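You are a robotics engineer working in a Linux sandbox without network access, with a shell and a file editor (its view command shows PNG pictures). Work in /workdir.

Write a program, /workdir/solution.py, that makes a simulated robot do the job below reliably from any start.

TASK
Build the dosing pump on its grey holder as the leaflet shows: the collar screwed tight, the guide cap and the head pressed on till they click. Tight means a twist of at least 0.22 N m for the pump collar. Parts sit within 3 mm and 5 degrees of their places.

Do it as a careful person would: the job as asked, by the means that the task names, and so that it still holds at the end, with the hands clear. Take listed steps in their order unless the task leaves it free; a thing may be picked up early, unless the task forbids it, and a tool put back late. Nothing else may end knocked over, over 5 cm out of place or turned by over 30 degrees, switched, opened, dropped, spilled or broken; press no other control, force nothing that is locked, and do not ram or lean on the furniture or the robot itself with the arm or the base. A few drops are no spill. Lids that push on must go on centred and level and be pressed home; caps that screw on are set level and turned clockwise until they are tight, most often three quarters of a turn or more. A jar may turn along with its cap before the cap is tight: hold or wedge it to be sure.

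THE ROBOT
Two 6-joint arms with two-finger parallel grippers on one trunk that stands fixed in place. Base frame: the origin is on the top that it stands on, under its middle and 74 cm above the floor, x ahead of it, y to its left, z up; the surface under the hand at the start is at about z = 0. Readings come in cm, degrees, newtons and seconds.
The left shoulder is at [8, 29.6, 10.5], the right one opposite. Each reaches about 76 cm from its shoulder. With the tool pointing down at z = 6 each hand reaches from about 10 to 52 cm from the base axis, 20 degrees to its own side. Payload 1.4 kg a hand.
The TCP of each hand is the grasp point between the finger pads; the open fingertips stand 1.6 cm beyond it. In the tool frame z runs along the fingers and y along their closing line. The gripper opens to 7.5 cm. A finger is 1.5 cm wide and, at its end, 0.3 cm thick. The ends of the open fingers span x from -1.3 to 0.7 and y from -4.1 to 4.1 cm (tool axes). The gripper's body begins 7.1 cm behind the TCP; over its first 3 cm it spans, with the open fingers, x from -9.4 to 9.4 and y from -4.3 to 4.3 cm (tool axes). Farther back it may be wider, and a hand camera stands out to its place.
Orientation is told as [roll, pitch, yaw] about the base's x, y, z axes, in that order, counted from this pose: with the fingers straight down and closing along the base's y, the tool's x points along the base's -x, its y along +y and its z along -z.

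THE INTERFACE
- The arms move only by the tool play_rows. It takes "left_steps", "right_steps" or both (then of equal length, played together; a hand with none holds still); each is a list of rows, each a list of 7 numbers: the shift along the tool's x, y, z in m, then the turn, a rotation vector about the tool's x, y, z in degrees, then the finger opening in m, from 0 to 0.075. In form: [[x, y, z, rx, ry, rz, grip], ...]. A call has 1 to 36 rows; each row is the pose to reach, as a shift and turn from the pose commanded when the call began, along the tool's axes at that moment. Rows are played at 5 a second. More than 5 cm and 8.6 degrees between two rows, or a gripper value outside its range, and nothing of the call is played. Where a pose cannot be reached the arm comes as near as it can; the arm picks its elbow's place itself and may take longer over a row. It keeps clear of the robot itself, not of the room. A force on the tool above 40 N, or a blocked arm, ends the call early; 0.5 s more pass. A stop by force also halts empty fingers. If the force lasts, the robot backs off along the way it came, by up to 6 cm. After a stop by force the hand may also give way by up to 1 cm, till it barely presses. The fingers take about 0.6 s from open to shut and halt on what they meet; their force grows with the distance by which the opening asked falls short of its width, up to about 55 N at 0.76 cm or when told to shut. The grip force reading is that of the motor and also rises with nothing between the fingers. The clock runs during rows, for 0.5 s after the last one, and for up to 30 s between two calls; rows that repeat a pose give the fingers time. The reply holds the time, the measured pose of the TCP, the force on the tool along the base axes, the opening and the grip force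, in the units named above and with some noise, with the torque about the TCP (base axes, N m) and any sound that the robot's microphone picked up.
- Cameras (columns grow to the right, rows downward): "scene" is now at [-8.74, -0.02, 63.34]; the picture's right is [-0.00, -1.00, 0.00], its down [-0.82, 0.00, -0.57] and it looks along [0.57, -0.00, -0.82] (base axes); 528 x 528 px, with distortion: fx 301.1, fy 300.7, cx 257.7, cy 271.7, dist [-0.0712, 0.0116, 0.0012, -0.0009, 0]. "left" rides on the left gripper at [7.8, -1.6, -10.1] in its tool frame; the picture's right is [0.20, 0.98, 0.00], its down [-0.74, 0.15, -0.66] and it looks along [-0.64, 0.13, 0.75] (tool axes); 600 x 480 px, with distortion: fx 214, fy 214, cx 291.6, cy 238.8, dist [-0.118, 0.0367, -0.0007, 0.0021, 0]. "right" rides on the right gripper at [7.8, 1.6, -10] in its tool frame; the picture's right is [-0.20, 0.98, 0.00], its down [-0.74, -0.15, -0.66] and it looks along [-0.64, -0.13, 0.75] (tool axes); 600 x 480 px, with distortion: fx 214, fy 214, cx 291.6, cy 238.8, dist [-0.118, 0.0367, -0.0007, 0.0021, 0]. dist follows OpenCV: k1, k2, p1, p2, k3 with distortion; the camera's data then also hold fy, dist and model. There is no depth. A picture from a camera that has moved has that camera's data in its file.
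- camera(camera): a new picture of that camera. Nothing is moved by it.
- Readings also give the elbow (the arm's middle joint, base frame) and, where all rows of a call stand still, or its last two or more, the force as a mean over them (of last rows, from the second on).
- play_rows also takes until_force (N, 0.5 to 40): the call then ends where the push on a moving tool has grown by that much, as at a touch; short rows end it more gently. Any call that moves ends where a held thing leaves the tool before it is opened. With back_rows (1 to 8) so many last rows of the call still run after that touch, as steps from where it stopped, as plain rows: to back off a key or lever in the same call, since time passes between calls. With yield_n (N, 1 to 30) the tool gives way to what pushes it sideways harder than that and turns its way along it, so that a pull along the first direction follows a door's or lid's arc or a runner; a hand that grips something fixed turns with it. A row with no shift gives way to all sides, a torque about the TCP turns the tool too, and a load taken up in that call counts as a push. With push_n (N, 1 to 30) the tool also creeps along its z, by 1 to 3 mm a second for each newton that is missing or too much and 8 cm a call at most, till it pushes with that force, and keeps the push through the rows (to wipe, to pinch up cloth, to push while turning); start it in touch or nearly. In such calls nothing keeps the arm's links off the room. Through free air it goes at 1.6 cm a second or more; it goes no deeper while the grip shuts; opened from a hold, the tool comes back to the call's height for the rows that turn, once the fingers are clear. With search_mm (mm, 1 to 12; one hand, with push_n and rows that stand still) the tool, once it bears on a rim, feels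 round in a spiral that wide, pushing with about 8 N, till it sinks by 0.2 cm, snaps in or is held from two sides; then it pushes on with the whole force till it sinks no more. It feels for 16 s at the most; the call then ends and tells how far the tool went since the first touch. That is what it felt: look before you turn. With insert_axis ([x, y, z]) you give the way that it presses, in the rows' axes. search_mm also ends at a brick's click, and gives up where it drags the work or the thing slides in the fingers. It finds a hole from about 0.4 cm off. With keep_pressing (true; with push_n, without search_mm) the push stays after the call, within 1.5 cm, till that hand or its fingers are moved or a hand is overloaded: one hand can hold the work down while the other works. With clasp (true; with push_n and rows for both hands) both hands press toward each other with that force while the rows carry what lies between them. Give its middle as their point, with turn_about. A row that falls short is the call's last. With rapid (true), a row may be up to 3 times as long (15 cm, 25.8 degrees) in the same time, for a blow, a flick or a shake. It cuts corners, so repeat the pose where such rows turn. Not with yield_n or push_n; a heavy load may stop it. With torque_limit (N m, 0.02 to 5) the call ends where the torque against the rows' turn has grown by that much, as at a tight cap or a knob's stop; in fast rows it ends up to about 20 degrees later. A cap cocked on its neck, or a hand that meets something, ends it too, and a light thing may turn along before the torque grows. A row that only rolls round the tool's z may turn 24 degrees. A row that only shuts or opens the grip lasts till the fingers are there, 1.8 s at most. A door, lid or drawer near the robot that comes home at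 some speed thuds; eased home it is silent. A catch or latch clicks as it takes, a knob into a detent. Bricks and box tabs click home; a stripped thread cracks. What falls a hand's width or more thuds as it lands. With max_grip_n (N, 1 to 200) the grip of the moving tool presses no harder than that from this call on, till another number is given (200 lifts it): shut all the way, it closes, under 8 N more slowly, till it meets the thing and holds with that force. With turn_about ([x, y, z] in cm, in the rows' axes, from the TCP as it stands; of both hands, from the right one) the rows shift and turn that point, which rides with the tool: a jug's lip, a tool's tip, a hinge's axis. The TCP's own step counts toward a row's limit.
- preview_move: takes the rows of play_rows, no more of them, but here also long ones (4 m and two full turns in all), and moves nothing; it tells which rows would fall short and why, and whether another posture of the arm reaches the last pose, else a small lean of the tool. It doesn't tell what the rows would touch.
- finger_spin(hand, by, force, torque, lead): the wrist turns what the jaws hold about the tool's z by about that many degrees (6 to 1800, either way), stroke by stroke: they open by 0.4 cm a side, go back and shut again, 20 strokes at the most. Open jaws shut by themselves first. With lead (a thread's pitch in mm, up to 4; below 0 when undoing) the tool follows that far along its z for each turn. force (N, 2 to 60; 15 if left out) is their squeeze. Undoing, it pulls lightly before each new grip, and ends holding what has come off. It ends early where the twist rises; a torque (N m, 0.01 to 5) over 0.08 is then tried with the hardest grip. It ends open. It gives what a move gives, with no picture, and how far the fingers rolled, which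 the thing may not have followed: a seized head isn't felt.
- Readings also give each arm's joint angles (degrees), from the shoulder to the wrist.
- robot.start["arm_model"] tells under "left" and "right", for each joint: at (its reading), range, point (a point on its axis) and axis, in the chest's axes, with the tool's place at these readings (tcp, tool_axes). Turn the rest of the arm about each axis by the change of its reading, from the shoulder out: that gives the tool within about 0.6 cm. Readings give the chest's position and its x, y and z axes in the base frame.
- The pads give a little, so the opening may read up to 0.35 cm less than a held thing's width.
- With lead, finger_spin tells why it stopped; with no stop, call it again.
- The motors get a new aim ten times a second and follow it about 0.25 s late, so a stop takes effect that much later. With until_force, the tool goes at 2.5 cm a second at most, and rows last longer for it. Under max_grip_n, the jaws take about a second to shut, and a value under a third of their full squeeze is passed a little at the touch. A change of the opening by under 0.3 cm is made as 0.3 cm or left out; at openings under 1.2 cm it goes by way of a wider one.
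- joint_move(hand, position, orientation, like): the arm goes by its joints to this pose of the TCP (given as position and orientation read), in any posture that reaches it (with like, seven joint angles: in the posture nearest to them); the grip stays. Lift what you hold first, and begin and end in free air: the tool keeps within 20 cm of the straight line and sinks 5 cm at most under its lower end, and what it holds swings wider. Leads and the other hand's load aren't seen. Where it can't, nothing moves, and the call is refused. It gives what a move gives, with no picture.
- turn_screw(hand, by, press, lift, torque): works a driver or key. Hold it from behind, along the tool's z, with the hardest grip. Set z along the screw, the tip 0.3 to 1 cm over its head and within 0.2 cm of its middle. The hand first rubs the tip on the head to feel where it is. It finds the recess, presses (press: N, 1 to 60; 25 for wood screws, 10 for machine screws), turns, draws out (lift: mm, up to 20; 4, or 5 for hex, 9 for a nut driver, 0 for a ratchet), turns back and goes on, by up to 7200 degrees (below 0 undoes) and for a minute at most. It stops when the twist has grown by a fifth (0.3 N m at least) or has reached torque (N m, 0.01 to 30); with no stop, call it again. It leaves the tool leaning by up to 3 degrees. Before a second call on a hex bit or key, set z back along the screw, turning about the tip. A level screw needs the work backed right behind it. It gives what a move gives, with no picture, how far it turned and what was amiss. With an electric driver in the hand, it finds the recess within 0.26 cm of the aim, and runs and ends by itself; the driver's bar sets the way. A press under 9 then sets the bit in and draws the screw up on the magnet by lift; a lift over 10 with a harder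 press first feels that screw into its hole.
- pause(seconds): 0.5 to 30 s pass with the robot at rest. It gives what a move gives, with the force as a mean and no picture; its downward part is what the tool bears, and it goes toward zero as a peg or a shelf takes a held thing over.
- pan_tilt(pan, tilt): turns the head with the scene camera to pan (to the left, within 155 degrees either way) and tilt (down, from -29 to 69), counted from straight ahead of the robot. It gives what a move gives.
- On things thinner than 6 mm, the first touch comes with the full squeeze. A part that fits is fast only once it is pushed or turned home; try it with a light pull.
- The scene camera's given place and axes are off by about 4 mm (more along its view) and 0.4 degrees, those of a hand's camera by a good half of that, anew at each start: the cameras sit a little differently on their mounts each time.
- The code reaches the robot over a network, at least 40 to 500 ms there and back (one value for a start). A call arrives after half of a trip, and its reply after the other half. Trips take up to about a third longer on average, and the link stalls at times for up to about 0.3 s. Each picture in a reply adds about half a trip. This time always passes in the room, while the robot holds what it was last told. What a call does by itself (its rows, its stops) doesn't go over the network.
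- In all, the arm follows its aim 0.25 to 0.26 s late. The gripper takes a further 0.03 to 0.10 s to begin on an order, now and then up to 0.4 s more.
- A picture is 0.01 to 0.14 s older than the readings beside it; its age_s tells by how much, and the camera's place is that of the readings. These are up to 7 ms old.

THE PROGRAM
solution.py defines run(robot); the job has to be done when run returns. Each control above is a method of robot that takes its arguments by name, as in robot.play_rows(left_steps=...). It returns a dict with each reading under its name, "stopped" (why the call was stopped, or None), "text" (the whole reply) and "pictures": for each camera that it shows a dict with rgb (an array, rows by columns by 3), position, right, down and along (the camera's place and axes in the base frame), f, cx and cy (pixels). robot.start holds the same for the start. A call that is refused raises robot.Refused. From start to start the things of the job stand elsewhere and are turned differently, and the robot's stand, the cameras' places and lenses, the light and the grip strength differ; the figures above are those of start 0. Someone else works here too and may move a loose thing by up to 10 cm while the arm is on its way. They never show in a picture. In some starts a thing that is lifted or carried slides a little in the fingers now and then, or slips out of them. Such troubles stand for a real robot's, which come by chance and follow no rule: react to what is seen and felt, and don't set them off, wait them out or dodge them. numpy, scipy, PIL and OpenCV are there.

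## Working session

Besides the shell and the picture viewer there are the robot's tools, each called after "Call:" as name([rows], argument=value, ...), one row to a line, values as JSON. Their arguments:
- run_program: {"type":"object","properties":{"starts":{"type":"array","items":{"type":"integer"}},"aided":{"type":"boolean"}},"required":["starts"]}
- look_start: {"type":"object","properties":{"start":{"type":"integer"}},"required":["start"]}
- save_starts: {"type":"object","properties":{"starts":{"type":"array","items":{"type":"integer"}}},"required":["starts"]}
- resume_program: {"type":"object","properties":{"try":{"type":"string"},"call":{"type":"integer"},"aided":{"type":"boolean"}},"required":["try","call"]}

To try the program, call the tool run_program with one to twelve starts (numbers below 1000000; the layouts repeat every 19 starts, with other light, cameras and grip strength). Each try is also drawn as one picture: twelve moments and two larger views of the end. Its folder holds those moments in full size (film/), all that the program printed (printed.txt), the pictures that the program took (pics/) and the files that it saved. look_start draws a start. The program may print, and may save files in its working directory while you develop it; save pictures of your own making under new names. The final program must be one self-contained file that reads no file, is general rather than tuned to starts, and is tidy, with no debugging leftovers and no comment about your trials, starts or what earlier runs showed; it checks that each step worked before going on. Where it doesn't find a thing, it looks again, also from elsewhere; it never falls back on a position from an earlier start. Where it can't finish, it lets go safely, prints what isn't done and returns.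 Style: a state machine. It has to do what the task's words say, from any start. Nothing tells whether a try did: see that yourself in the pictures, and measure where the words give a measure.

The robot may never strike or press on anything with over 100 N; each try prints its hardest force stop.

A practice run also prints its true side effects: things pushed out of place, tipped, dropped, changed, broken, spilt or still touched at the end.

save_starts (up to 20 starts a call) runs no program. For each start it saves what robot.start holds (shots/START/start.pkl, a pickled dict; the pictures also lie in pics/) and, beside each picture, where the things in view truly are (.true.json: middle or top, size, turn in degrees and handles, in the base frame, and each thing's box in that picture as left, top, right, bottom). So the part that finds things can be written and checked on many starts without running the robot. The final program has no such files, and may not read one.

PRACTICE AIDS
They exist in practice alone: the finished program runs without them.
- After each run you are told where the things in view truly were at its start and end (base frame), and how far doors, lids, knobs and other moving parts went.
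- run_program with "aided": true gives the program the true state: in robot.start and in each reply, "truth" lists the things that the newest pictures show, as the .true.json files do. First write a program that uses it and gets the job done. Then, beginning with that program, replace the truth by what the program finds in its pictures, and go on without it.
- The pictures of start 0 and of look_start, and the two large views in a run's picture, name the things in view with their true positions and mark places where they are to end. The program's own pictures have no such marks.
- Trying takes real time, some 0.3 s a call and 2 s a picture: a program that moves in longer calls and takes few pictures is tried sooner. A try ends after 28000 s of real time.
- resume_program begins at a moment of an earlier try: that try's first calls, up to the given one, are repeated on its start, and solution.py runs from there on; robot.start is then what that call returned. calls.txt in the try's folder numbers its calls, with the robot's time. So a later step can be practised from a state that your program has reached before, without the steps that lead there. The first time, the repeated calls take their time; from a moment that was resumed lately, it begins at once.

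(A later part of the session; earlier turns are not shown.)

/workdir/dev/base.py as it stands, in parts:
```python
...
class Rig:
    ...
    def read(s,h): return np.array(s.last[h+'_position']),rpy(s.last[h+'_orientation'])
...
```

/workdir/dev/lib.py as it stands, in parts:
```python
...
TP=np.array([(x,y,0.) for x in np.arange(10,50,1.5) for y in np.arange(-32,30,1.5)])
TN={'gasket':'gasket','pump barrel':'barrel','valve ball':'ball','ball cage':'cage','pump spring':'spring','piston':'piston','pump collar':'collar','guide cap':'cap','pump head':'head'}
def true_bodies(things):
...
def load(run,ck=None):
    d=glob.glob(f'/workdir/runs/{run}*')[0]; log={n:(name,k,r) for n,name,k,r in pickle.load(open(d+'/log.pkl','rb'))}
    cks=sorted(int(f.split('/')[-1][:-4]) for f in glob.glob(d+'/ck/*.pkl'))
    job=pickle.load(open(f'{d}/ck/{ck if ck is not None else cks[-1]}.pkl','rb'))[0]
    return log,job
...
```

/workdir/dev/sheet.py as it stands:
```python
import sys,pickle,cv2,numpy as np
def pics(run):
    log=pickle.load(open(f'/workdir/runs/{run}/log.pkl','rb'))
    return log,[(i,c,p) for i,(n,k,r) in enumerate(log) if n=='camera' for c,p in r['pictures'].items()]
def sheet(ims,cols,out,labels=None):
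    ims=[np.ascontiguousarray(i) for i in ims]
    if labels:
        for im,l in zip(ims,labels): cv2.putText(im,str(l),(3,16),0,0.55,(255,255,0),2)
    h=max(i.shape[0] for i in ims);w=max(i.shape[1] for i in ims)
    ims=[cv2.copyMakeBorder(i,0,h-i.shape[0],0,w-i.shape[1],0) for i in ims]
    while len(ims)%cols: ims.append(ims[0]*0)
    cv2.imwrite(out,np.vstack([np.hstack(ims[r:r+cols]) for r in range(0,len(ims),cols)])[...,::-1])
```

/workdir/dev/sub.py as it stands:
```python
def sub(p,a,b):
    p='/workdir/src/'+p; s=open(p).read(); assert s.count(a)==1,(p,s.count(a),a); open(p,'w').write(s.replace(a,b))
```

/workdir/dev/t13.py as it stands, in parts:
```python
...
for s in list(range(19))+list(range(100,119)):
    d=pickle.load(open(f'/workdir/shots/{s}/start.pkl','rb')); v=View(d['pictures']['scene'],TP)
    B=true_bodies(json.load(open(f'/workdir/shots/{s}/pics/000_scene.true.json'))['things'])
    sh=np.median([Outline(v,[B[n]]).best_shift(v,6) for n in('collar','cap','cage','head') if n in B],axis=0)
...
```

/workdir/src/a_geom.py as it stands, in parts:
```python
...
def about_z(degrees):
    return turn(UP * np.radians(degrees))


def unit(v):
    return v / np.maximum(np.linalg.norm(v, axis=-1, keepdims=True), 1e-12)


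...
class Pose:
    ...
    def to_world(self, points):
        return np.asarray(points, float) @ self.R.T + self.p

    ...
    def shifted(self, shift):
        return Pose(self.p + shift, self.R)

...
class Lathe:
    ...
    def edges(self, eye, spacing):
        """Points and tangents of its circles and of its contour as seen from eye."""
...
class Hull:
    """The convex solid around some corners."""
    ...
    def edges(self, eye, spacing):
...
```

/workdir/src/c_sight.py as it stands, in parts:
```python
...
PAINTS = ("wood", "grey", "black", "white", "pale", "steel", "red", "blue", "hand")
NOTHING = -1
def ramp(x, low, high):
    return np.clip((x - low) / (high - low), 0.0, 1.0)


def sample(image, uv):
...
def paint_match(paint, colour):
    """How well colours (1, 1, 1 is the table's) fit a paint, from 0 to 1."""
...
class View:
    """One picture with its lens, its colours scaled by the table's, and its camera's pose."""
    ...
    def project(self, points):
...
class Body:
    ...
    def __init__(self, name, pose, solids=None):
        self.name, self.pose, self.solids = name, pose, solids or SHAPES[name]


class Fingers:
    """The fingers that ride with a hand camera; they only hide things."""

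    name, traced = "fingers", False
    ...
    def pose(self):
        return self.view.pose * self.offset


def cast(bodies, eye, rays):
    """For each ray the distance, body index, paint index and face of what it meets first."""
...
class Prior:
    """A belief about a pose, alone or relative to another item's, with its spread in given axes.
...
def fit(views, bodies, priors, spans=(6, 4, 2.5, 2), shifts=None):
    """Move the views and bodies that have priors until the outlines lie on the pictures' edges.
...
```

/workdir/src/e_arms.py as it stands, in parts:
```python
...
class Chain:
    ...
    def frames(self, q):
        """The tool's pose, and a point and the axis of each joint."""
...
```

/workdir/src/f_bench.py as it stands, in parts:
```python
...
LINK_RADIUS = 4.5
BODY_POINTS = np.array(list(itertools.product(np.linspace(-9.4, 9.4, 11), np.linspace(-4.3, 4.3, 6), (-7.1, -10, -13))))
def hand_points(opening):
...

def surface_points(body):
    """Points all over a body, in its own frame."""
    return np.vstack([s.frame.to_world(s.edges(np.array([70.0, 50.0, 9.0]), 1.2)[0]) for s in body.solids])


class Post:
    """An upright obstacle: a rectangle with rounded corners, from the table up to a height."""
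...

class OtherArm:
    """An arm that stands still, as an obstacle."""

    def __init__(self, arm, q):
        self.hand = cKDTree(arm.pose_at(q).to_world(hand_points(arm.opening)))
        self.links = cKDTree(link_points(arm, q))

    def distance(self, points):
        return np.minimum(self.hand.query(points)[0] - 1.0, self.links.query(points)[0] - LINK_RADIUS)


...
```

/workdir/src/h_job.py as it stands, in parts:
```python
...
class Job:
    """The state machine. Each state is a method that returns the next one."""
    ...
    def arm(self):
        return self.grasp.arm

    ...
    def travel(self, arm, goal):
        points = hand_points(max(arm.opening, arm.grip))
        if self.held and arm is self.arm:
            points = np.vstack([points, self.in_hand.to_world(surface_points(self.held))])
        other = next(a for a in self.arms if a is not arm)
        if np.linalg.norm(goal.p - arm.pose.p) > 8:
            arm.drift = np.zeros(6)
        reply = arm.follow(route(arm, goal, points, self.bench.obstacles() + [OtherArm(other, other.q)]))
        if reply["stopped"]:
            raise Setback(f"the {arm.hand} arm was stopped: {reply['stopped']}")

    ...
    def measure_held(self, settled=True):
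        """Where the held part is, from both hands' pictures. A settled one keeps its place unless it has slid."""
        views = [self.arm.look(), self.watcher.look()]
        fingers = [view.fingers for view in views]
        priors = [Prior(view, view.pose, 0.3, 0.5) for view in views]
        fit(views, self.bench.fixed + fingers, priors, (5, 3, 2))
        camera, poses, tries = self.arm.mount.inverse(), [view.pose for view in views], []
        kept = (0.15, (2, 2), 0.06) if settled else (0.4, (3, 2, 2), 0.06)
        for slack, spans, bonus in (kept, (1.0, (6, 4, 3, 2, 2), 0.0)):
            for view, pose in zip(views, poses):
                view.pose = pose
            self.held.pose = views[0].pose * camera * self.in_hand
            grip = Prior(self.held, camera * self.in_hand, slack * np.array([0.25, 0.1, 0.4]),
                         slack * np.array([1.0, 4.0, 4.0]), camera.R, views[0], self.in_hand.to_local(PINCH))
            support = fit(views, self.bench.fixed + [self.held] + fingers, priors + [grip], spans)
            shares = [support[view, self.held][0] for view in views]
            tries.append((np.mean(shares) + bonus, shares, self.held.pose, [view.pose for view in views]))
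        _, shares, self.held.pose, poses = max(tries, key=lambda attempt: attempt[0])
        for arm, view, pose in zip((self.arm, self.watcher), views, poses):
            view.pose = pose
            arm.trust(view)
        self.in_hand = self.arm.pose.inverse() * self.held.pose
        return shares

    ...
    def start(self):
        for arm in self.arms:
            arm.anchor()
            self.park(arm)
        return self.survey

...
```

View /workdir/view/a.png

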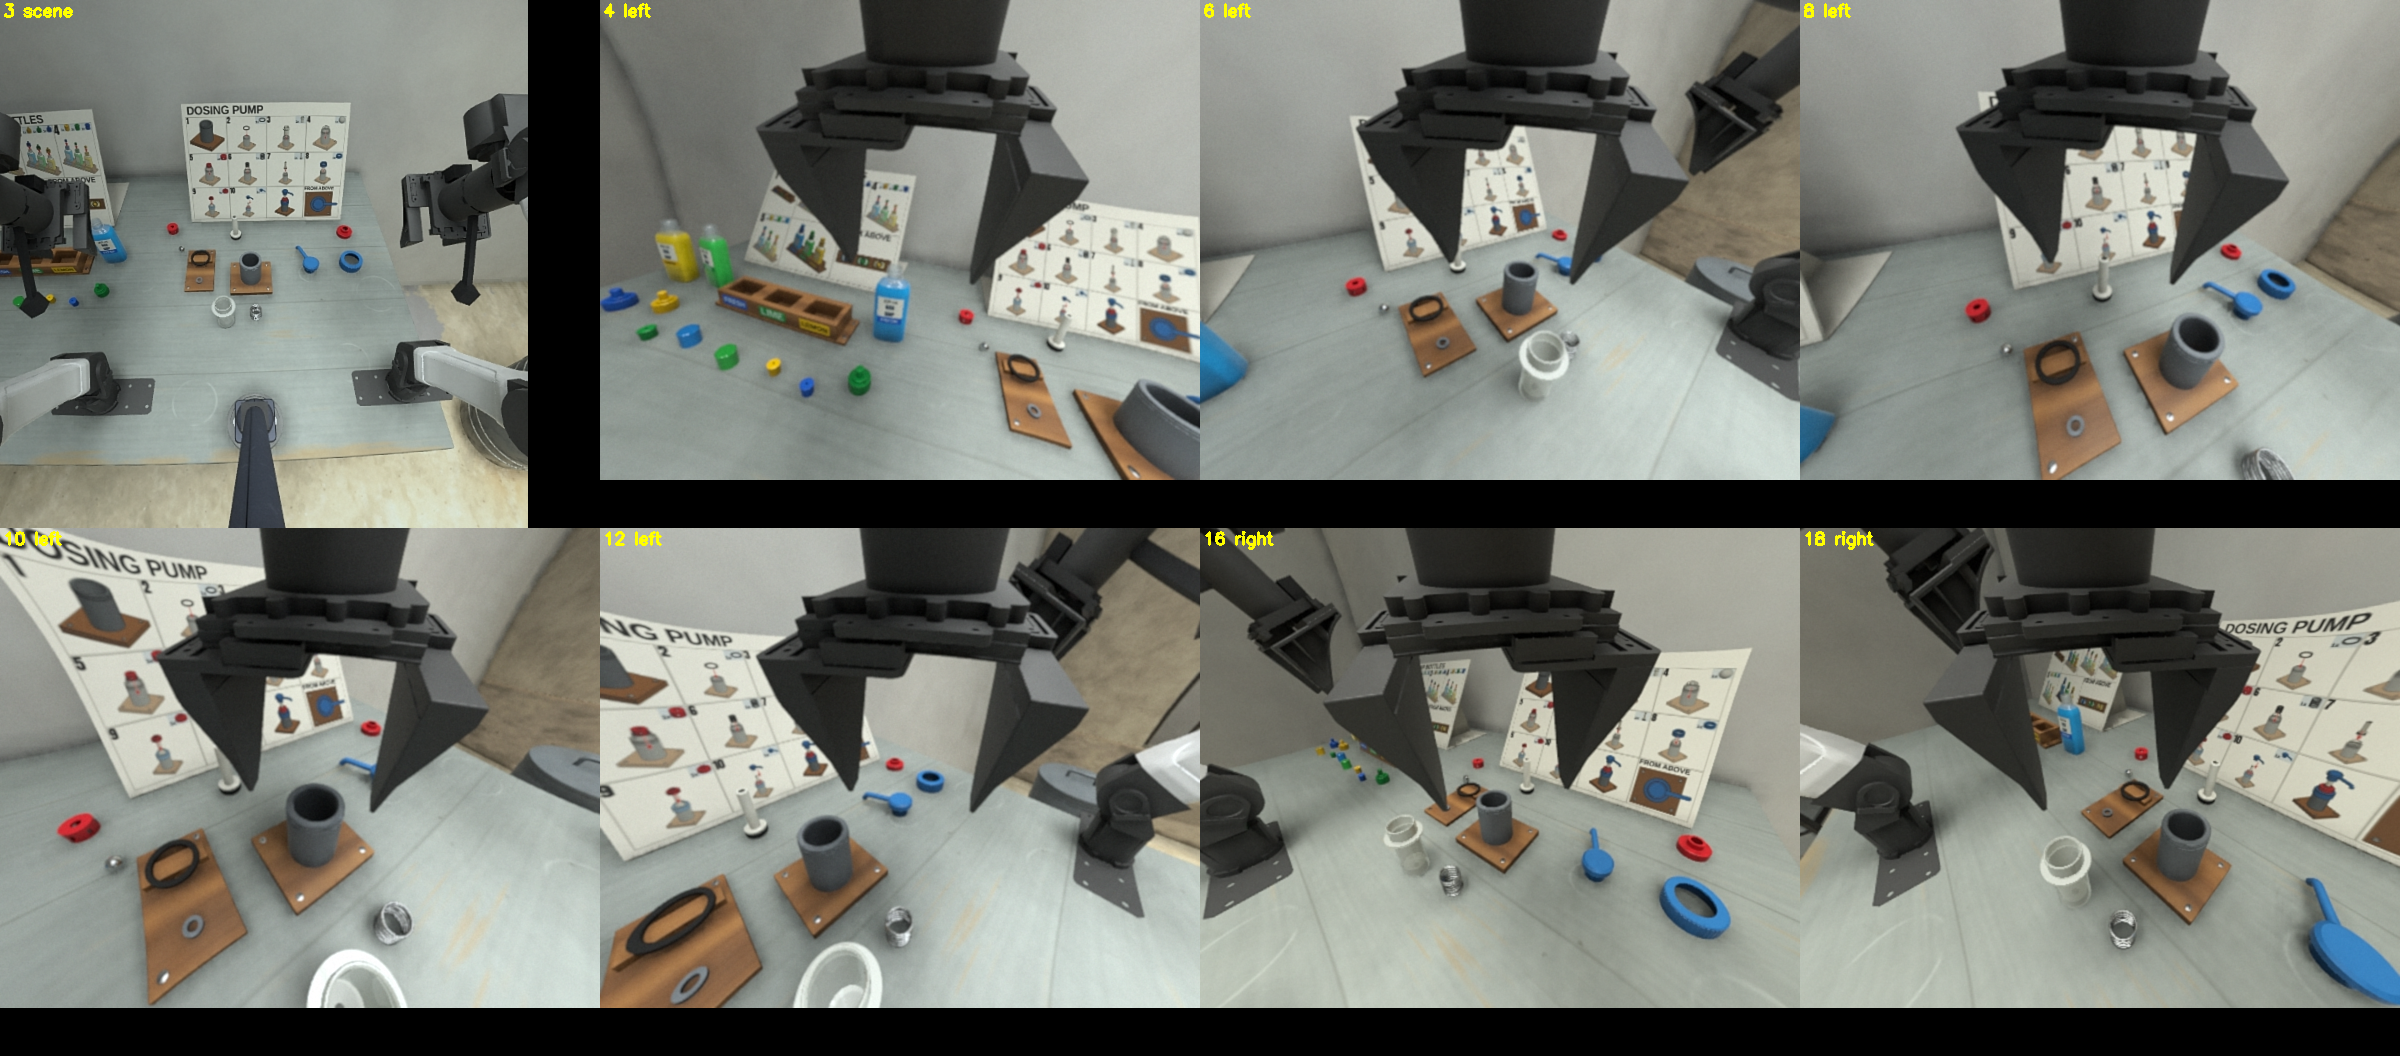

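```bash
cd /workdir/dev; cp ../src/d_find.py old_d_find.txt; git -C /workdir init -q 2>/dev/null; cat > ../src/d_find.py <<'E'


# ---------------------------------------------------------------- finding things

# A paint's colour on a wall and on a top, where the table's is 1, 1, 1.
LOOKS = np.array([{
    "wood": ((0.65, 0.42, 0.3), (1.05, 0.68, 0.42)), "grey": ((0.6, 0.62, 0.66), (0.8, 0.83, 0.88)),
    "black": ((0.3, 0.3, 0.3), (0.3, 0.3, 0.3)), "white": ((1.05, 1.05, 1.05), (1.42, 1.42, 1.42)),
    "pale": ((1.22, 1.22, 1.22), (1.4, 1.4, 1.4)), "steel": ((0.78, 0.78, 0.78), (0.95, 0.95, 0.95)),
    "red": ((0.95, 0.22, 0.25), (1.3, 0.33, 0.37)), "blue": ((0.25, 0.55, 0.88), (0.45, 0.82, 1.27)),
    "hand": ((0.3, 0.3, 0.3), (0.3, 0.3, 0.3))}[paint] for paint in PAINTS])
BENCH_LOW, BENCH_HIGH = np.array([2.0, -42.0]), np.array([58.0, 42.0])
LEAFLET = [Hull("white", [(x, y, z) for x, z in ((0, 0), (0.3, 0), (11.5, 27), (11.8, 27)) for y in (-21, 21)])]


def blur(image, pixels):
    return cv2.GaussianBlur(np.asarray(image, np.float32), (0, 0), pixels)


def surface_points(solids):
    return np.vstack([s.frame.to_world(s.edges(np.array([70.0, 50.0, 9.0]), 1.2)[0]) if not isinstance(s, Hull)
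                      else s.corners for s in solids])


def silhouette(view, clouds, margin):
    """A mask of the convex outlines of some clouds of points, grown by margin pixels."""
    mask = np.zeros(view.size[::-1], np.uint8)
    for cloud in clouds:
        uv = view.project(cloud)
        uv = uv[uv[:, 0] > -9e3].astype(np.int32)
        if len(uv):
            cv2.fillConvexPoly(mask, cv2.convexHull(uv), 1)
    return cv2.dilate(mask, cv2.getStructuringElement(cv2.MORPH_ELLIPSE, (2 * margin + 1,) * 2)) > 0


def on_table(view, uv, height=0.0):
    """The points at some height that pixels show; far off for those that look upwards."""
    rays = view.rays(uv)
    return view.pose.p + rays * ((height - view.pose.p[2]) / np.minimum(rays[:, 2], -1e-3))[:, None]


def within_bench(points, margin=0.0):
    return ((points[..., :2] > BENCH_LOW - margin) & (points[..., :2] < BENCH_HIGH + margin)).all(-1)


def find_leaflet(view):
    """The leaflet, by its foot: a long line beyond which the picture turns bright. None if there is none."""
    light = view.colour.mean(-1)

    def brightening(pose, across):
        x, y = np.meshgrid([0.7, -0.6, -1.2, -1.8], across)
        seen = sample(light, view.project(pose.to_world(np.stack([x, y, 0 * x], -1))))
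        return seen[:, 0] - seen[:, 1:].max(1)

    lines = [Pose((x, 0, 0), about_z(yaw)) for x in np.arange(40, 64, 0.4) for yaw in range(-12, 13)]
    steps = [np.percentile(brightening(line, np.arange(-18, 18.1, 1.0)), 30) for line in lines]
    line, step = lines[np.argmax(steps)], max(steps)
    if step < 0.03:
        return None
    across = np.arange(-40, 40.1, 0.5)
    middle = across[np.convolve(ramp(brightening(line, across), 0, step) - 0.5, np.ones(85), "same").argmax()]
    return Body("leaflet", line * Pose((0, middle, 0)), LEAFLET)


def features(ratio, steel=0.0):
    """How a picture, scaled by its ground, departs from it: in colour and in fine ripple."""
    light = ratio.mean(-1)
    ripple = blur(np.abs(light - blur(light, 1.5)), 1.2) + steel
    return np.dstack([blur(ratio, 0.7) - 1, 9 * np.maximum(ripple - 0.012, 0)]).astype(np.float32)


def template(view, solids, pose):
    """The features that a shape would have in a view, its surroundings, and their corner in the picture."""
    uv = view.project(pose.to_world(surface_points(solids)))
    low, high = np.floor(uv.min(0)).astype(int) - 4, np.ceil(uv.max(0)).astype(int) + 5
    if (high - low).max() > 170:
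        return None
    grid = np.stack(np.meshgrid(*map(np.arange, low, high)), -1)
    rays = view.rays(grid)
    far, _, paint, _ = (a.reshape(grid.shape[:2]) for a in cast([Body("", pose, solids)], view.pose.p, rays))
    points = rays.reshape(grid.shape[:2] + (3,)) * np.minimum(far, 1e3)[..., None]
    steps = [np.diff(points, axis=axis, prepend=0, append=0) for axis in (0, 1)]
    steps = [np.where(np.linalg.norm(a, axis=-1, keepdims=True) < np.linalg.norm(b, axis=-1, keepdims=True), a, b)
             for a, b in ((steps[0][:-1], steps[0][1:]), (steps[1][:, :-1], steps[1][:, 1:]))]
    top = np.abs(unit(np.cross(*steps))[..., 2:])
    colour = np.where(paint[..., None] == NOTHING, 1.0, LOOKS[paint, 0] * (1 - top) + LOOKS[paint, 1] * top)
    window = cv2.dilate((paint != NOTHING).astype(np.float32), np.ones((3, 3)), iterations=4)
    return features(blur(colour, 0.8), 0.06 * blur(paint == PAINTS.index("steel"), 1.0)), window, low


class Sighting(NamedTuple):
    score: float
    body: Body


class Foreground:
    """What a view shows on the table, apart from the clouds of points that hide it and from known boards."""

    def __init__(self, view, clouds, boards=()):
        self.view, colour = view, view.colour
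        self.open = ~silhouette(view, clouds, 3)
        coarse = np.stack(np.meshgrid(*[np.arange(1.5, size, 4) for size in view.size]), -1)
        near = within_bench(on_table(view, coarse), 8.0).reshape(coarse.shape[:2])
        self.open &= cv2.resize(near.astype(np.uint8), tuple(view.size), interpolation=cv2.INTER_NEAREST) > 0
        light = colour.mean(-1)
        plain = self.open & (np.ptp(colour, axis=-1) < 0.25 * light)
        weight = plain & (light > 0.5)
        for _ in range(3):
            small = cv2.resize(np.dstack([colour, np.ones_like(light)]) * weight[..., None], None, fx=0.25, fy=0.25,
                               interpolation=cv2.INTER_AREA)
            small = cv2.resize(blur(small, 3.0) + 1e-3, tuple(view.size))
            ratio = colour / small[..., :3] * small[..., 3:]
            weight = plain & (np.abs(ratio.mean(-1) - 1) < 0.1)
        wood = silhouette(view, boards, 3) * ramp((colour[..., 0] - colour[..., 2]) / (light + 0.4), 0.03, 0.3)
        wood = (wood * ramp(light, 0.35, 0.5))[..., None]
        self.features = features(np.where(self.open[..., None], ratio * (1 - wood) + wood, 1.0))

    def close(self, body):
        """Leave out a body that has been recognised."""
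        self.open &= ~silhouette(self.view, body.clouds, 1)

    def tiles(self, paint, size=44):
        """Middles of the squares of the picture in which something of a paint may be."""
        colour = self.view.colour
        signs = paint_match(paint, colour) > 0.7 if paint in ("red", "blue", "wood") else \
            (np.linalg.norm(self.features, axis=-1) > 0.2) & (np.ptp(colour, axis=-1) < 0.25)
        rows, columns = np.nonzero(signs & self.open)
        squares, counts = np.unique(np.c_[columns, rows] // size, axis=0, return_counts=True)
        return (squares[counts > 5] + 0.5) * size

    def search(self, name, stances, ground=lambda point: 0.0, span=26):
        """Sightings of a shape in any of its stances, which are its poses on the table at the origin."""
        view, solids, found = self.view, SHAPES[name], []
        weight = self.open.astype(np.float32)
        pad = 200
        weight, seen = (cv2.copyMakeBorder(image, pad, pad, pad, pad, cv2.BORDER_CONSTANT)
                        for image in (weight, self.features * weight[..., None]))
        for middle, stance in itertools.product(self.tiles(solids[0].paint), stances):
            points = stance.to_world(surface_points(solids))
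            centre = (points.min(0) + points.max(0)) / 2
            spot = on_table(view, middle, centre[2])[0]
            shape = template(view, solids, stance.shifted(spot - centre)) if within_bench(spot, 12.0) else None
            if shape is None:
                continue
            expected, window, low = shape
            box = tuple(slice(corner + pad - span, corner + pad + size + span) for corner, size in zip(low[::-1], window.shape))
            power = (expected ** 2).sum(-1)
            shared, there, wanted = (cv2.matchTemplate(image, kernel, cv2.TM_CCORR) for image, kernel in (
                (seen[box], expected), ((seen[box] ** 2).sum(-1), window), (weight[box], power)))
            wanted = np.maximum(wanted, 1e-3)
            score = shared / np.sqrt((np.maximum(there, 0) + 0.002 * window.sum()) * wanted)
            score *= ramp(shared / wanted, 0.1, 0.5) * ramp(wanted / power.sum(), 0.1, 0.8) ** 0.5
            for row, column in zip(*np.nonzero((score == ndimage.maximum_filter(score, 9)) & (score > 0.4))):
                pixel = middle + [column - span, row - span]
                height = ground(on_table(view, pixel, centre[2] + 0.8)[0])
                spot = on_table(view, pixel, centre[2] + height)[0]
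                if within_bench(spot):
                    found.append(Sighting(float(score[row, column]), Body(name, stance.shifted(spot - centre))))
        return sorted(found, key=lambda sighting: -sighting.score)

    def strangers(self):
        """Centre, radius and height of the coloured things that are left; clear tops are allowed for."""
        view, things = self.view, []
        colour, eye = view.colour, view.pose.p
        vivid = self.open & (np.ptp(colour, axis=-1) > 0.6 * colour.mean(-1) + 0.1)
        for hue in range(3):
            labels, count = ndimage.label(ndimage.binary_closing(vivid & (colour.argmax(-1) == hue), iterations=2))
            for label in np.flatnonzero(np.bincount(labels.ravel())[1:] > 20) + 1:
                spots = on_table(view, np.argwhere(labels == label)[:, ::-1]) - eye
                ranges, angles = np.hypot(*spots.T[:2]), np.arctan2(spots[:, 1], spots[:, 0])
                radius = np.ptp(angles) * ranges.min() / 2 + 0.2
                centre = eye + about_z(np.degrees(angles.min() + angles.max()) / 2)[:, 0] * (ranges.min() + radius)
                height = eye[2] * (1 - (ranges.min() + radius) / ranges.max())
                if radius < 6 and within_bench(centre, 4.0):
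                    things.append((centre, radius, 1.3 * height + 0.5))
        return things


def turned(yaws):
    return [Pose((0, 0, 0), about_z(yaw)) for yaw in yaws]
E
python - <<'E'
from sub import sub
sub('c_sight.py','''        self.name, self.pose, self.solids = name, pose, solids or SHAPES[name]
''','''        self.name, self.pose, self.solids = name, pose, solids or SHAPES[name]

    @property
    def clouds(self):
        return [self.pose.to_world(surface_points([solid])) for solid in self.solids]
''')
sub('f_bench.py','''def surface_points(body):
    """Points all over a body, in its own frame."""
    return np.vstack([s.frame.to_world(s.edges(np.array([70.0, 50.0, 9.0]), 1.2)[0]) for s in body.solids])


''','')
sub('h_job.py','surface_points(self.held)','surface_points(self.held.solids)')
sub('f_bench.py','''class OtherArm:''','''def arm_clouds(arm):
    """Clouds of points whose convex outlines cover an arm in a picture."""
    ball = unit(np.array([p for p in itertools.product((-1, 0, 1), repeat=3) if any(p)])) * (LINK_RADIUS + 1)
    joints, points = arm.chain.frames(arm.q)[1], hand_points(arm.opening)
    fingers, body = np.split(points, [-len(BODY_POINTS)])
    camera = np.vstack([arm.mount.p + 0.6 * ball, body])
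    plate = joints[0] * [1, 1, 0] + list(itertools.product((-5, 5), (-11, 11), (0, 1)))
    return [np.vstack([a + ball, b + ball]) for a, b in zip(joints, joints[1:])] + [plate] + [
        arm.pose.to_world(cloud) for cloud in (fingers[fingers[:, 1] < 0], fingers[fingers[:, 1] > 0], camera)]


class OtherArm:''')
E
cat > t7.py <<'E'
from lib import *
import time
class R: pass
ST=[int(a) for a in sys.argv[1:]] or list(range(19))+list(range(100,119))
for s in ST:
    d=pickle.load(open(f'/workdir/shots/{s}/start.pkl','rb')); v=View(d['pictures']['scene'],TP); r=R(); r.start=d
    job=Job(r); T=json.load(open(f'/workdir/shots/{s}/pics/000_scene.true.json'))['things']
    B=true_bodies(T); t=time.time(); out=[]
    L=find_leaflet(v); tl=[x for x in T if x['name']=='leaflet' and x['centre'][1]<40][0]
    c=L.pose.to_world([9.65,0,0]); out.append(f"L{c[0]-tl['centre'][0]:4.1f}{c[1]-tl['centre'][1]:5.1f}{L.pose.yaw-tl['yaw']-90:3.0f}")
    clouds=L.clouds+sum((arm_clouds(a) for a in job.arms),[])+[np.array(list(itertools.product((-6,6),(-6,6),(0,10))))]
    fg=Foreground(v,clouds); f=fg.search('holder',turned([0])); H=f[0].body; fg.close(H); g=fg.search('tray',turned([0])); Tr=g[0].body
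    fit([v],[H,Tr],[Prior(b,b.pose,(1,1,.01),(.01,.01,3)) for b in(H,Tr)],(4,3,2,2))
    out.append(f'H{f[0].score:.2f} T{g[0].score:.2f}{(Tr.pose.p-H.pose.p)[:2].round(1)}')
    fg=Foreground(v,clouds+H.clouds[1:2],H.clouds[:1]+Tr.clouds)
    for n in TN.values():
        if n not in B: out.append(n[:4]+' ----- '); continue
        b=B[n]; f=fg.search(n,turned(range(0,360,15) if n=='head' else [0]),lambda p:b.pose.p[2])
        ok=lambda x:np.linalg.norm(x.body.pose.p-b.pose.p)<1.6
        g,w=max([x.score for x in f if ok(x)]+[0]),max([x.score for x in f if np.linalg.norm(x.body.pose.p-b.pose.p)>2.5]+[0]); out.append(f"{n[:4]} {g*100:2.0f}/{w*100:2.0f}{'!' if w>=g else ' '}")
    print(f'{s:3}',' '.join(out),f'{time.time()-t:.1f}s')
    if len(ST)<4:
        F=fg.features; im=np.hstack([np.clip(v.colour*150,0,255)*(.4+.6*fg.open[...,None]),np.clip(128+F[...,:3]*200,0,255),np.repeat(np.clip(F[...,3:]*200,0,255),3,-1)]).astype(np.uint8)
        cv2.imwrite('/workdir/view/a.png',cv2.resize(im[150:450,:,::-1],None,fx=1.5,fy=1.5))
E
python t7.py 108
```

```text
108 L 0.1  1.0  0 H0.91 T0.84[ 3.  12.6] gask 93/69  barr  0/40! ball 46/85! cage 94/91  spri 83/78  pist 89/60  coll 86/66  cap 96/83  head 90/72  1.8s
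```

View /workdir/view/a.png

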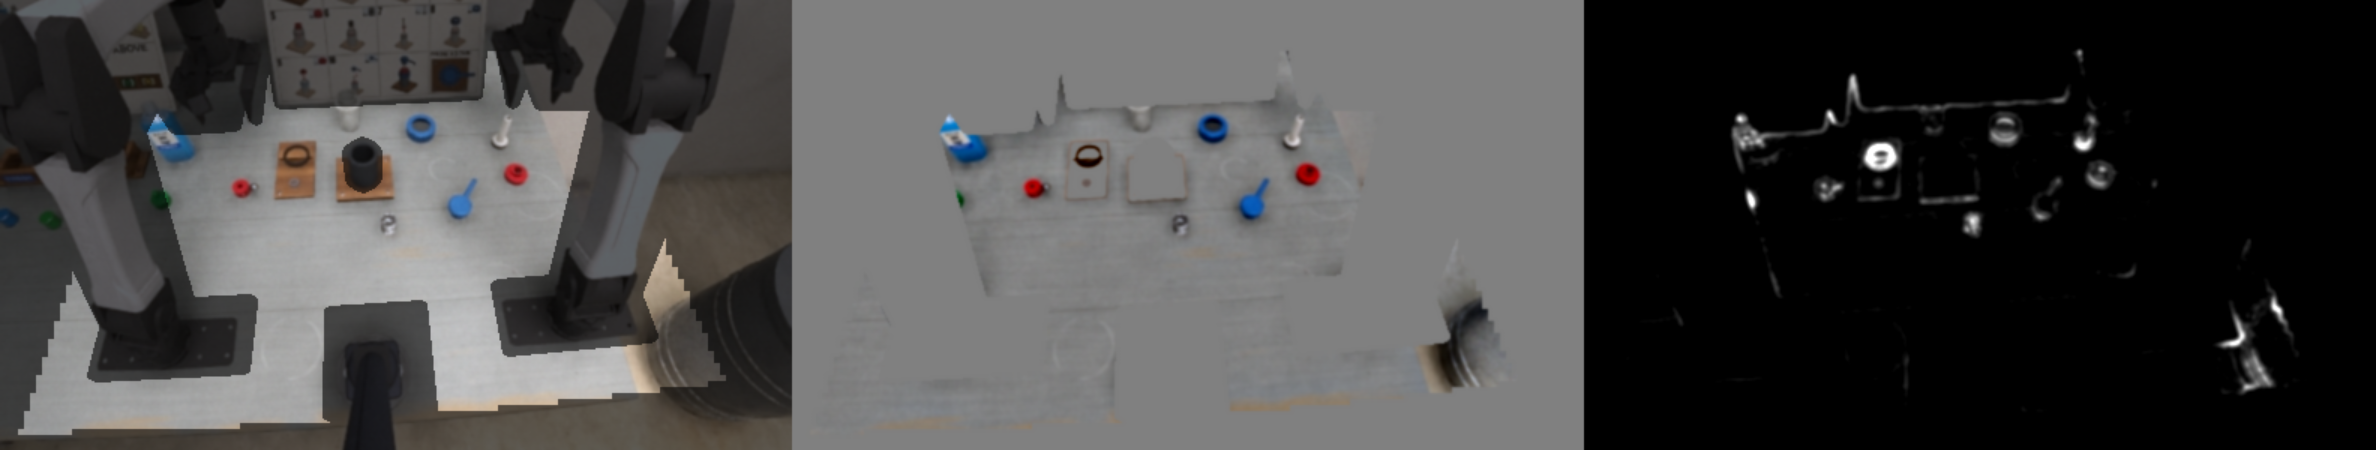

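```bash
cd /workdir/dev; python - <<'E'
s=open('../src/d_find.py').read()
a=s.index('def features('); b=s.index('    def strangers(self):')
s=s[:a]+'''def features(ratio, steel=0.0):
    """How a picture, scaled by its ground, departs from it: in colour and in fine ripple."""
    light = ratio.mean(-1)
    ripple = blur(np.abs(light - blur(light, 1.5)), 1.2) + steel
    return np.dstack([blur(ratio, 0.7) - 1, 7 * np.maximum(ripple - 0.012, 0)]).astype(np.float32)


class Template:
    """A shape drawn into a small box of a view."""

    def __init__(self, view, body, low, high):
        grid = np.stack(np.meshgrid(*map(np.arange, low, high)), -1)
        rays = view.rays(grid)
        far, _, self.paint, _ = (a.reshape(grid.shape[:2]) for a in cast([body], view.pose.p, rays))
        points = rays.reshape(grid.shape[:2] + (3,)) * np.minimum(far, 1e3)[..., None]
        down, right = (np.diff(points, axis=axis, prepend=0, append=0) for axis in (0, 1))
        steps = [np.where(np.linalg.norm(a, axis=-1, keepdims=True) < np.linalg.norm(b, axis=-1, keepdims=True), a, b)
                 for a, b in ((down[:-1], down[1:]), (right[:, :-1], right[:, 1:]))]
        top = np.abs(unit(np.cross(*steps))[..., 2:])
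        self.colour = LOOKS[self.paint, 0] * (1 - top) + LOOKS[self.paint, 1] * top
        self.window = cv2.dilate((self.paint != NOTHING).astype(np.float32), np.ones((3, 3)), iterations=4)

    def features(self, ground):
        ratio = np.where(self.paint[..., None] == NOTHING, 1.0, self.colour / ground)
        return features(blur(ratio, 0.8), 0.06 * blur(self.paint == PAINTS.index("steel"), 1.0))


class Sighting(NamedTuple):
    score: float
    body: Body


class Foreground:
    """What a view shows in front of the table, the boards and the leaflet, where no clouds of points hide it."""

    PAD = 200

    def __init__(self, view, clouds, boards, sheets):
        self.view, colour = view, view.colour
        self.open = ~silhouette(view, clouds, 3)
        coarse = np.stack(np.meshgrid(*[np.arange(1.5, size, 4) for size in view.size]), -1)
        near = within_bench(on_table(view, coarse), 12.0).reshape(coarse.shape[:2])
        self.open &= cv2.resize(near.astype(np.uint8), tuple(view.size), interpolation=cv2.INTER_NEAREST) > 0
        light = colour.mean(-1)
        plain = (np.ptp(colour, axis=-1) < 0.25 * light) & (light > 0.5)
        self.bare = ~silhouette(view, boards + sheets, 3)
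        inner = np.ones((7, 7), bool)
        board = ndimage.binary_erosion(silhouette(view, boards, 0), inner[2:, 2:])
        sheet = ndimage.binary_erosion(silhouette(view, sheets, 0), inner)
        sheet &= ndimage.binary_erosion(plain & (light > 0.75), inner[4:, 4:])
        self.grounds, self.features = [], np.zeros(colour.shape[:2] + (4,), np.float32)
        for area, typical in ((self.bare, plain), (board, paint_match("wood", colour) > 0.5), (sheet, plain)):
            usual = area & typical & self.open
            if usual.sum() > 100:
                self.features[area] = features(self._over_ground(usual))[area]
                self.grounds.append((area, np.median(colour[usual], axis=0)))

    def _over_ground(self, usual):
        """The picture divided by the smooth colour of some of its pixels, odd ones left out."""
        colour, weight = self.view.colour, usual
        mean = np.r_[np.median(colour[usual], axis=0), 1.0].astype(np.float32)
        for tolerance in (0.2, 0.1, 0.1):
            small = cv2.resize(np.dstack([colour, np.ones_like(usual)]) * weight[..., None], None, fx=0.25, fy=0.25,
                               interpolation=cv2.INTER_AREA)
            small = cv2.resize(blur(small, 2.5) + 0.02 * blur(small, 8.0) + 1e-4 * mean, tuple(self.view.size))
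            ratio = colour / small[..., :3] * small[..., 3:]
            weight = usual & (np.abs(ratio.mean(-1) - 1) < tolerance)
        return ratio

    def close(self, body):
        """Leave out a body that has been recognised."""
        self.open &= ~silhouette(self.view, body.clouds, 1)

    def tiles(self, paint, size=44):
        """Middles of the squares of the picture in which something of a paint may be."""
        colour = self.view.colour
        fitting = paint_match(paint, colour) > 0.7 if paint in ("red", "blue", "wood") else np.ptp(colour, axis=-1) < 0.3
        rows, columns = np.nonzero(fitting & self.open & (np.linalg.norm(self.features, axis=-1) > 0.17))
        squares, counts = np.unique(np.c_[columns, rows] // size, axis=0, return_counts=True)
        return (squares[counts > 5] + 0.5) * size

    def _scores(self, template, corner, span, layers):
        """How well the template fits, from 0 to 1, at each shift up to span pixels."""
        box = tuple(slice(first + self.PAD - span, first + self.PAD + size + span)
                    for first, size in zip(corner[::-1], template.window.shape))
        sums = np.zeros((4, 2 * span + 1, 2 * span + 1))
        for weight, seen, ground in layers:
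            if weight[box].any():
                expected = template.features(ground)
                sums += [cv2.matchTemplate(image, kernel, cv2.TM_CCORR) for image, kernel in (
                    (seen[box], expected), ((seen[box] ** 2).sum(-1), template.window),
                    (weight[box], (expected ** 2).sum(-1)), (weight[box], np.float32(template.paint != NOTHING)))]
        shared, there, wanted, shown = np.maximum(sums, 1e-3)
        likeness = shared / np.sqrt((there + 0.002 * template.window.sum()) * wanted)
        return likeness * ramp(shared / wanted, 0.1, 0.5) * ramp(shown / (template.paint != NOTHING).sum(), 0.15, 0.75) ** 0.5

    def search(self, name, stances, level=lambda point: 0.0, span=26):
        """Sightings of a shape in any of its stances, which are its poses on the table at the origin."""
        view, found, layers = self.view, [], []
        for area, ground in self.grounds:
            weight = np.float32(area & self.open)
            layers.append([cv2.copyMakeBorder(image, *[self.PAD] * 4, cv2.BORDER_CONSTANT)
                           for image in (weight, self.features * weight[..., None])] + [ground])
        shape = surface_points(SHAPES[name])
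        for middle, stance in itertools.product(self.tiles(SHAPES[name][0].paint), stances):
            points = stance.to_world(shape)
            centre = (points.min(0) + points.max(0)) / 2
            spot = on_table(view, middle, centre[2])[0]
            uv = view.project(points + spot - centre)
            low, high = np.floor(uv.min(0)).astype(int) - 4, np.ceil(uv.max(0)).astype(int) + 5
            if not within_bench(spot, 12.0) or (high - low).max() > 170:
                continue
            score = self._scores(Template(view, Body(name, stance.shifted(spot - centre)), low, high), low, span, layers)
            for row, column in zip(*np.nonzero((score == ndimage.maximum_filter(score, 9)) & (score > 0.4))):
                pixel = middle + [column - span, row - span]
                spot = on_table(view, pixel, centre[2] + level(on_table(view, pixel, centre[2] + 0.8)[0]))[0]
                if within_bench(spot):
                    found.append(Sighting(float(score[row, column]), Body(name, stance.shifted(spot - centre))))
        return sorted(found, key=lambda sighting: -sighting.score)

'''+s[b:]
s=s.replace("vivid = self.open & (","vivid = self.open & self.bare & (")
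open('../src/d_find.py','w').write(s)
t=open('t7.py').read()
t=t.replace("clouds=L.clouds+sum","clouds=sum").replace("Foreground(v,clouds);","Foreground(v,clouds,[],L.clouds);").replace("H.clouds[:1]+Tr.clouds)","H.clouds[:1]+Tr.clouds,L.clouds)")
t=t.replace("for n in TN.values():","for n in 'collar cap head cage piston barrel gasket spring ball'.split():").replace("""'!' if w>=g else ' '}")""","""'!' if w>=g else ' '}")
        if f and f[0].score>.6: fg.close(f[0].body)""")
open('t7.py','w').write(t)
E
python t7.py
```

```text
  0 L-0.3  0.2  0 H0.87 T0.83[ 2.9 12.4] coll 83/67  cap 94/86  head 88/65  cage 93/46  pist 89/57  barr 66/55  gask 89/55  spri 77/80! ball 86/76  3.0s
  1 L 0.8  1.0  1 H0.92 T0.86[ 3.  12.6] coll 81/65  cap 95/82  head 88/75  cage 95/ 0  pist 87/65  barr 84/68  gask 85/ 0  spri 74/90! ball  0/82! 2.6s
  2 L 0.7  0.1  1 H0.90 T0.88[ 3.  12.5] coll 86/66  cap 95/84  head 88/66  cage 92/ 0  pist 86/64  barr 64/65! gask 85/46  spri 80/88! ball 80/81! 3.0s
  3 L 0.7  1.0  0 H0.91 T0.86[ 3.  12.5] coll 90/69  cap 96/83  head 87/64  cage 93/51  pist 85/69  barr 50/60! gask 91/55  spri 79/86! ball 66/84! 2.4s
  4 L 0.4 -0.7  0 H0.90 T0.82[ 3.1 12.5] coll 88/70  cap 94/77  head 89/75  cage 86/ 0  pist 90/62  barr 78/59  gask 89/53  spri 85/81  ball 89/73  3.1s
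  5 L 0.1 -0.3 -1 H0.91 T0.86[ 3.1 12.4] coll 80/73  cap 98/81  head 88/72  cage 96/ 0  pist 86/69  barr 79/67  gask 87/51  spri 80/89! ball 84/86! 3.5s
  6 L 1.3 -0.6  0 H0.93 T0.85[ 3.1 12.6] coll 82/63  cap 96/86  head 90/72  cage 96/ 0  pist 90/71  barr 79/71  gask 91/52  spri 77/87! ball 89/83  3.0s
  7 L 1.5  0.0  0 H0.89 T0.87[ 3.1 12.5] coll 79/73  cap 96/88  head 84/64  cage 95/ 0  pist 83/71  barr 85/71  gask 90/56  spri 78/88! ball 86/87! 2.6s
  8 L-0.1  0.6  1 H0.91 T0.87[ 3.  12.4] coll 84/74  cap 97/90  head 87/68  cage 95/ 0  pist 84/73  barr 89/64  gask 90/59  spri 78/88! ball 87/88! 2.6s
  9 L-0.1  1.0  1 H0.90 T0.87[ 2.9 12.5] coll 83/66  cap 96/82  head 89/68  cage 95/ 0  pist 90/64  barr 77/67  gask 90/61  spri 75/89! ball 82/87! 3.1s
 10 L 1.3 -0.2  0 H0.90 T0.86[ 3.  12.5] coll 81/68  cap 95/90  head 84/75  cage 96/ 0  pist 85/67  barr  0/72! gask 89/50  spri 75/80! ball  0/82! 2.4s
 11 L-0.0 -0.1 -1 H0.91 T0.86[ 3.1 12.4] coll 84/71  cap 93/81  head 80/70  cage 86/ 0  pist 84/68  barr 83/72  gask 89/59  spri 78/90! ball 90/85  2.3s
 12 L 0.5 -0.6  0 H0.88 T0.84[ 3.  12.5] coll 78/69  cap 97/86  head 89/70  cage 94/ 0  pist 89/57  barr 62/63! gask 88/54  spri 74/79! ball 87/89! 2.8s
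 13 L 0.9  0.0  0 H0.91 T0.87[ 3.1 12.6] coll 87/70  cap 97/82  head 92/80  cage 92/ 0  pist 87/57  barr 41/43! gask 88/50  spri 85/76  ball 79/83! 2.7s
 14 L-0.1  0.3  0 H0.88 T0.85[ 3.1 12.4] coll 88/61  cap 96/77  head 89/65  cage 85/57  pist 88/73  barr 82/54  gask 89/52  spri 85/81  ball 86/84  2.4s
 15 L 1.2 -0.6 -1 H0.92 T0.88[ 3.2 12.6] coll 83/71  cap 94/90  head 87/80  cage 94/83  pist 83/73  barr  0/76! gask 91/58  spri 78/89! ball 75/84! 2.4s
 16 L 0.3  0.0  0 H0.91 T0.87[ 3.  12.5] coll 82/58  cap 93/89  head 89/67  cage 96/85  pist 86/73  barr 76/70  gask 89/53  spri 82/88! ball 87/83  2.9s
 17 L 0.5 -0.9  0 H0.88 T0.85[ 3.1 12.4] coll 89/63  cap 98/87  head 87/72  cage 96/ 0  pist 77/76  barr 84/64  gask 88/54  spri 79/91! ball 74/83! 2.7s
 18 L 0.5  0.3  1 H0.88 T0.85[ 3.  12.6] coll 85/70  cap 97/86  head 86/71  cage 95/ 0  pist 84/60  barr 79/57  gask 86/49  spri 77/82! ball  0/88! 2.3s
100 L 1.0  0.9  0 H0.90 T0.88[ 3.  12.7] coll 79/75  cap 97/82  head 89/70  cage 94/ 0  pist 85/72  barr 71/67  gask 88/47  spri 77/90! ball 87/85  2.6s
101 L 2.0  0.8 -1 H0.91 T0.84[ 3.1 12.7] coll 85/61  cap 97/80  head 90/68  cage 95/ 0  pist 89/65  barr  0/54! gask 89/62  spri 85/72  ball  0/86! 2.6s
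102 L 0.7  0.0  0 H0.88 T0.86[ 3.  12.5] coll 79/71  cap 94/87  head 85/64  cage 94/ 0  pist 86/70  barr 91/69  gask 89/55  spri 71/90! ball 88/93! 3.0s
103 L 0.9 -0.0  0 H0.90 T0.86[ 2.9 12.6] coll 81/70  cap 97/89  head 90/74  cage 95/ 0  pist 86/63  barr 90/61  gask 91/53  spri 78/86! ball 86/79  3.1s
104 L 0.4  0.4  0 H0.85 T0.85[ 3.  12.6] coll 82/68  cap 94/86  head 89/65  cage 95/48  pist 89/61  barr 87/68  gask 89/48  spri 79/88! ball 86/81  3.2s
105 L 0.1 -0.7  0 H0.91 T0.88[ 3.1 12.3] coll 85/69  cap 95/81  head 84/71  cage 93/ 0  pist 90/69  barr 62/63! gask 87/53  spri 68/77! ball  0/92! 3.3s
106 L 0.9 -0.9  0 H0.92 T0.86[ 3.1 12.5] coll 84/74  cap 96/84  head 78/70  cage 93/ 0  pist 87/70  barr 84/69  gask 90/54  spri 86/91! ball 85/89! 2.8s
107 L 0.4 -0.3 -1 H0.89 T0.87[ 3.1 12.6] coll 74/65  cap 98/89  head 87/70  cage 95/ 0  pist 82/74  barr 52/72! gask 88/53  spri 76/89! ball 82/84! 2.7s
108 L 0.1  1.0  0 H0.93 T0.87[ 3.  12.6] coll 86/68  cap 97/84  head 91/76  cage 94/ 0  pist 88/63  barr 63/60  gask 87/51  spri 82/76  ball 73/82! 2.4s
109 L 0.3 -0.2  0 H0.87 T0.86[ 2.9 12.5] coll 85/62  cap 98/85  head 88/62  cage 92/ 0  pist 90/78  barr 89/70  gask 88/53  spri 81/89! ball 89/85  2.5s
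110 L 1.0  0.6  0 H0.90 T0.85[ 3.  12.5] coll 81/68  cap 96/88  head 87/75  cage 95/62  pist 86/67  barr  0/56! gask 89/62  spri 89/87  ball 86/80  2.7s
111 L 0.7  0.5  0 H0.91 T0.86[ 2.9 12.5] coll 82/61  cap 95/86  head 89/71  cage 96/72  pist 84/65  barr 78/58  gask 87/51  spri 86/89! ball 90/87  2.8s
112 L 0.7 -0.7  1 H0.85 T0.83[ 3.  12.4] coll 89/68  cap 98/87  head 87/74  cage 96/44  pist 86/60  barr 74/50  gask 89/67  spri 87/81  ball 87/83  2.7s
113 L 0.3  0.1  0 H0.88 T0.87[ 3.1 12.4] coll 83/70  cap 97/85  head 86/70  cage 94/ 0  pist 87/70  barr 78/67  gask 85/49  spri 78/90! ball 56/82! 2.7s
114 L 0.1 -0.3  0 H0.89 T0.85[ 2.9 12.4] coll 78/69  cap 94/89  head 86/66  cage 95/46  pist 82/79  barr 56/75! gask 90/48  spri 77/90! ball 78/80! 2.5s
115 L 0.8 -0.8 -1 H0.93 T0.85[ 3.1 12.5] coll 81/65  cap 96/82  head 87/71  cage 94/ 0  pist 84/68  barr 85/76  gask 87/55  spri 68/89! ball  0/86! 2.7s
116 L 0.2 -0.1  0 H0.90 T0.87[ 3.  12.4] coll 89/60  cap 95/80  head 87/69  cage 94/ 0  pist 93/68  barr 72/62  gask 87/60  spri 81/86! ball 87/86  3.3s
117 L-0.1  0.0  0 H0.89 T0.84[ 2.9 12.5] coll 87/66  cap 97/83  head 85/62  cage 94/ 0  pist 90/68  barr 54/52  gask 90/55  spri 73/83! ball 77/82! 2.7s
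118 L 1.2 -0.7  0 H0.92 T0.86[ 3.  12.5] coll 85/69  cap 92/78  head 88/74  cage 93/ 0  pist 89/60  barr 82/67  gask 87/53  spri 76/89! ball 88/78  3.8s
```

```bash
cd /workdir/dev; python - <<'E'
t=open('t7.py').read()
t=t.replace("        if f and f[0].score>.6:","""        if n in('barrel','spring','ball') and w>g-.05:
            bad=[x for x in f if np.linalg.norm(x.body.pose.p-b.pose.p)>2.5][0].body
            for q,sc in((b,g),(bad,w)):
                u,k=v.project(q.pose.p+UP*(4 if n=='barrel' else 1)).astype(int)+40; im=cv2.copyMakeBorder(np.clip(v.colour*150,0,255).astype(np.uint8),40,40,40,40,0)[k-24:k+24,u-24:u+24]
                IM.append(cv2.resize(im,(144,144),interpolation=cv2.INTER_CUBIC)); LB.append(f"{s} {n[:4]} {sc*100:.0f}" if q is b else f"x{sc*100:.0f} {q.pose.p[0]:.0f},{q.pose.p[1]:.0f}")
        if f and f[0].score>.6:""").replace("for s in ST:","IM=[];LB=[]\nfor s in ST:")
t+="if len(ST)>3: sheet(IM[:112],14,'/workdir/view/a.png',LB[:112])\n"
open('t7.py','w').write(t)
E
python t7.py 0 1 2 3 5 6 7 8 9 10 12 13 15 18 101 102 105 107 114 115 >/dev/null
```

```text
(no output)
```

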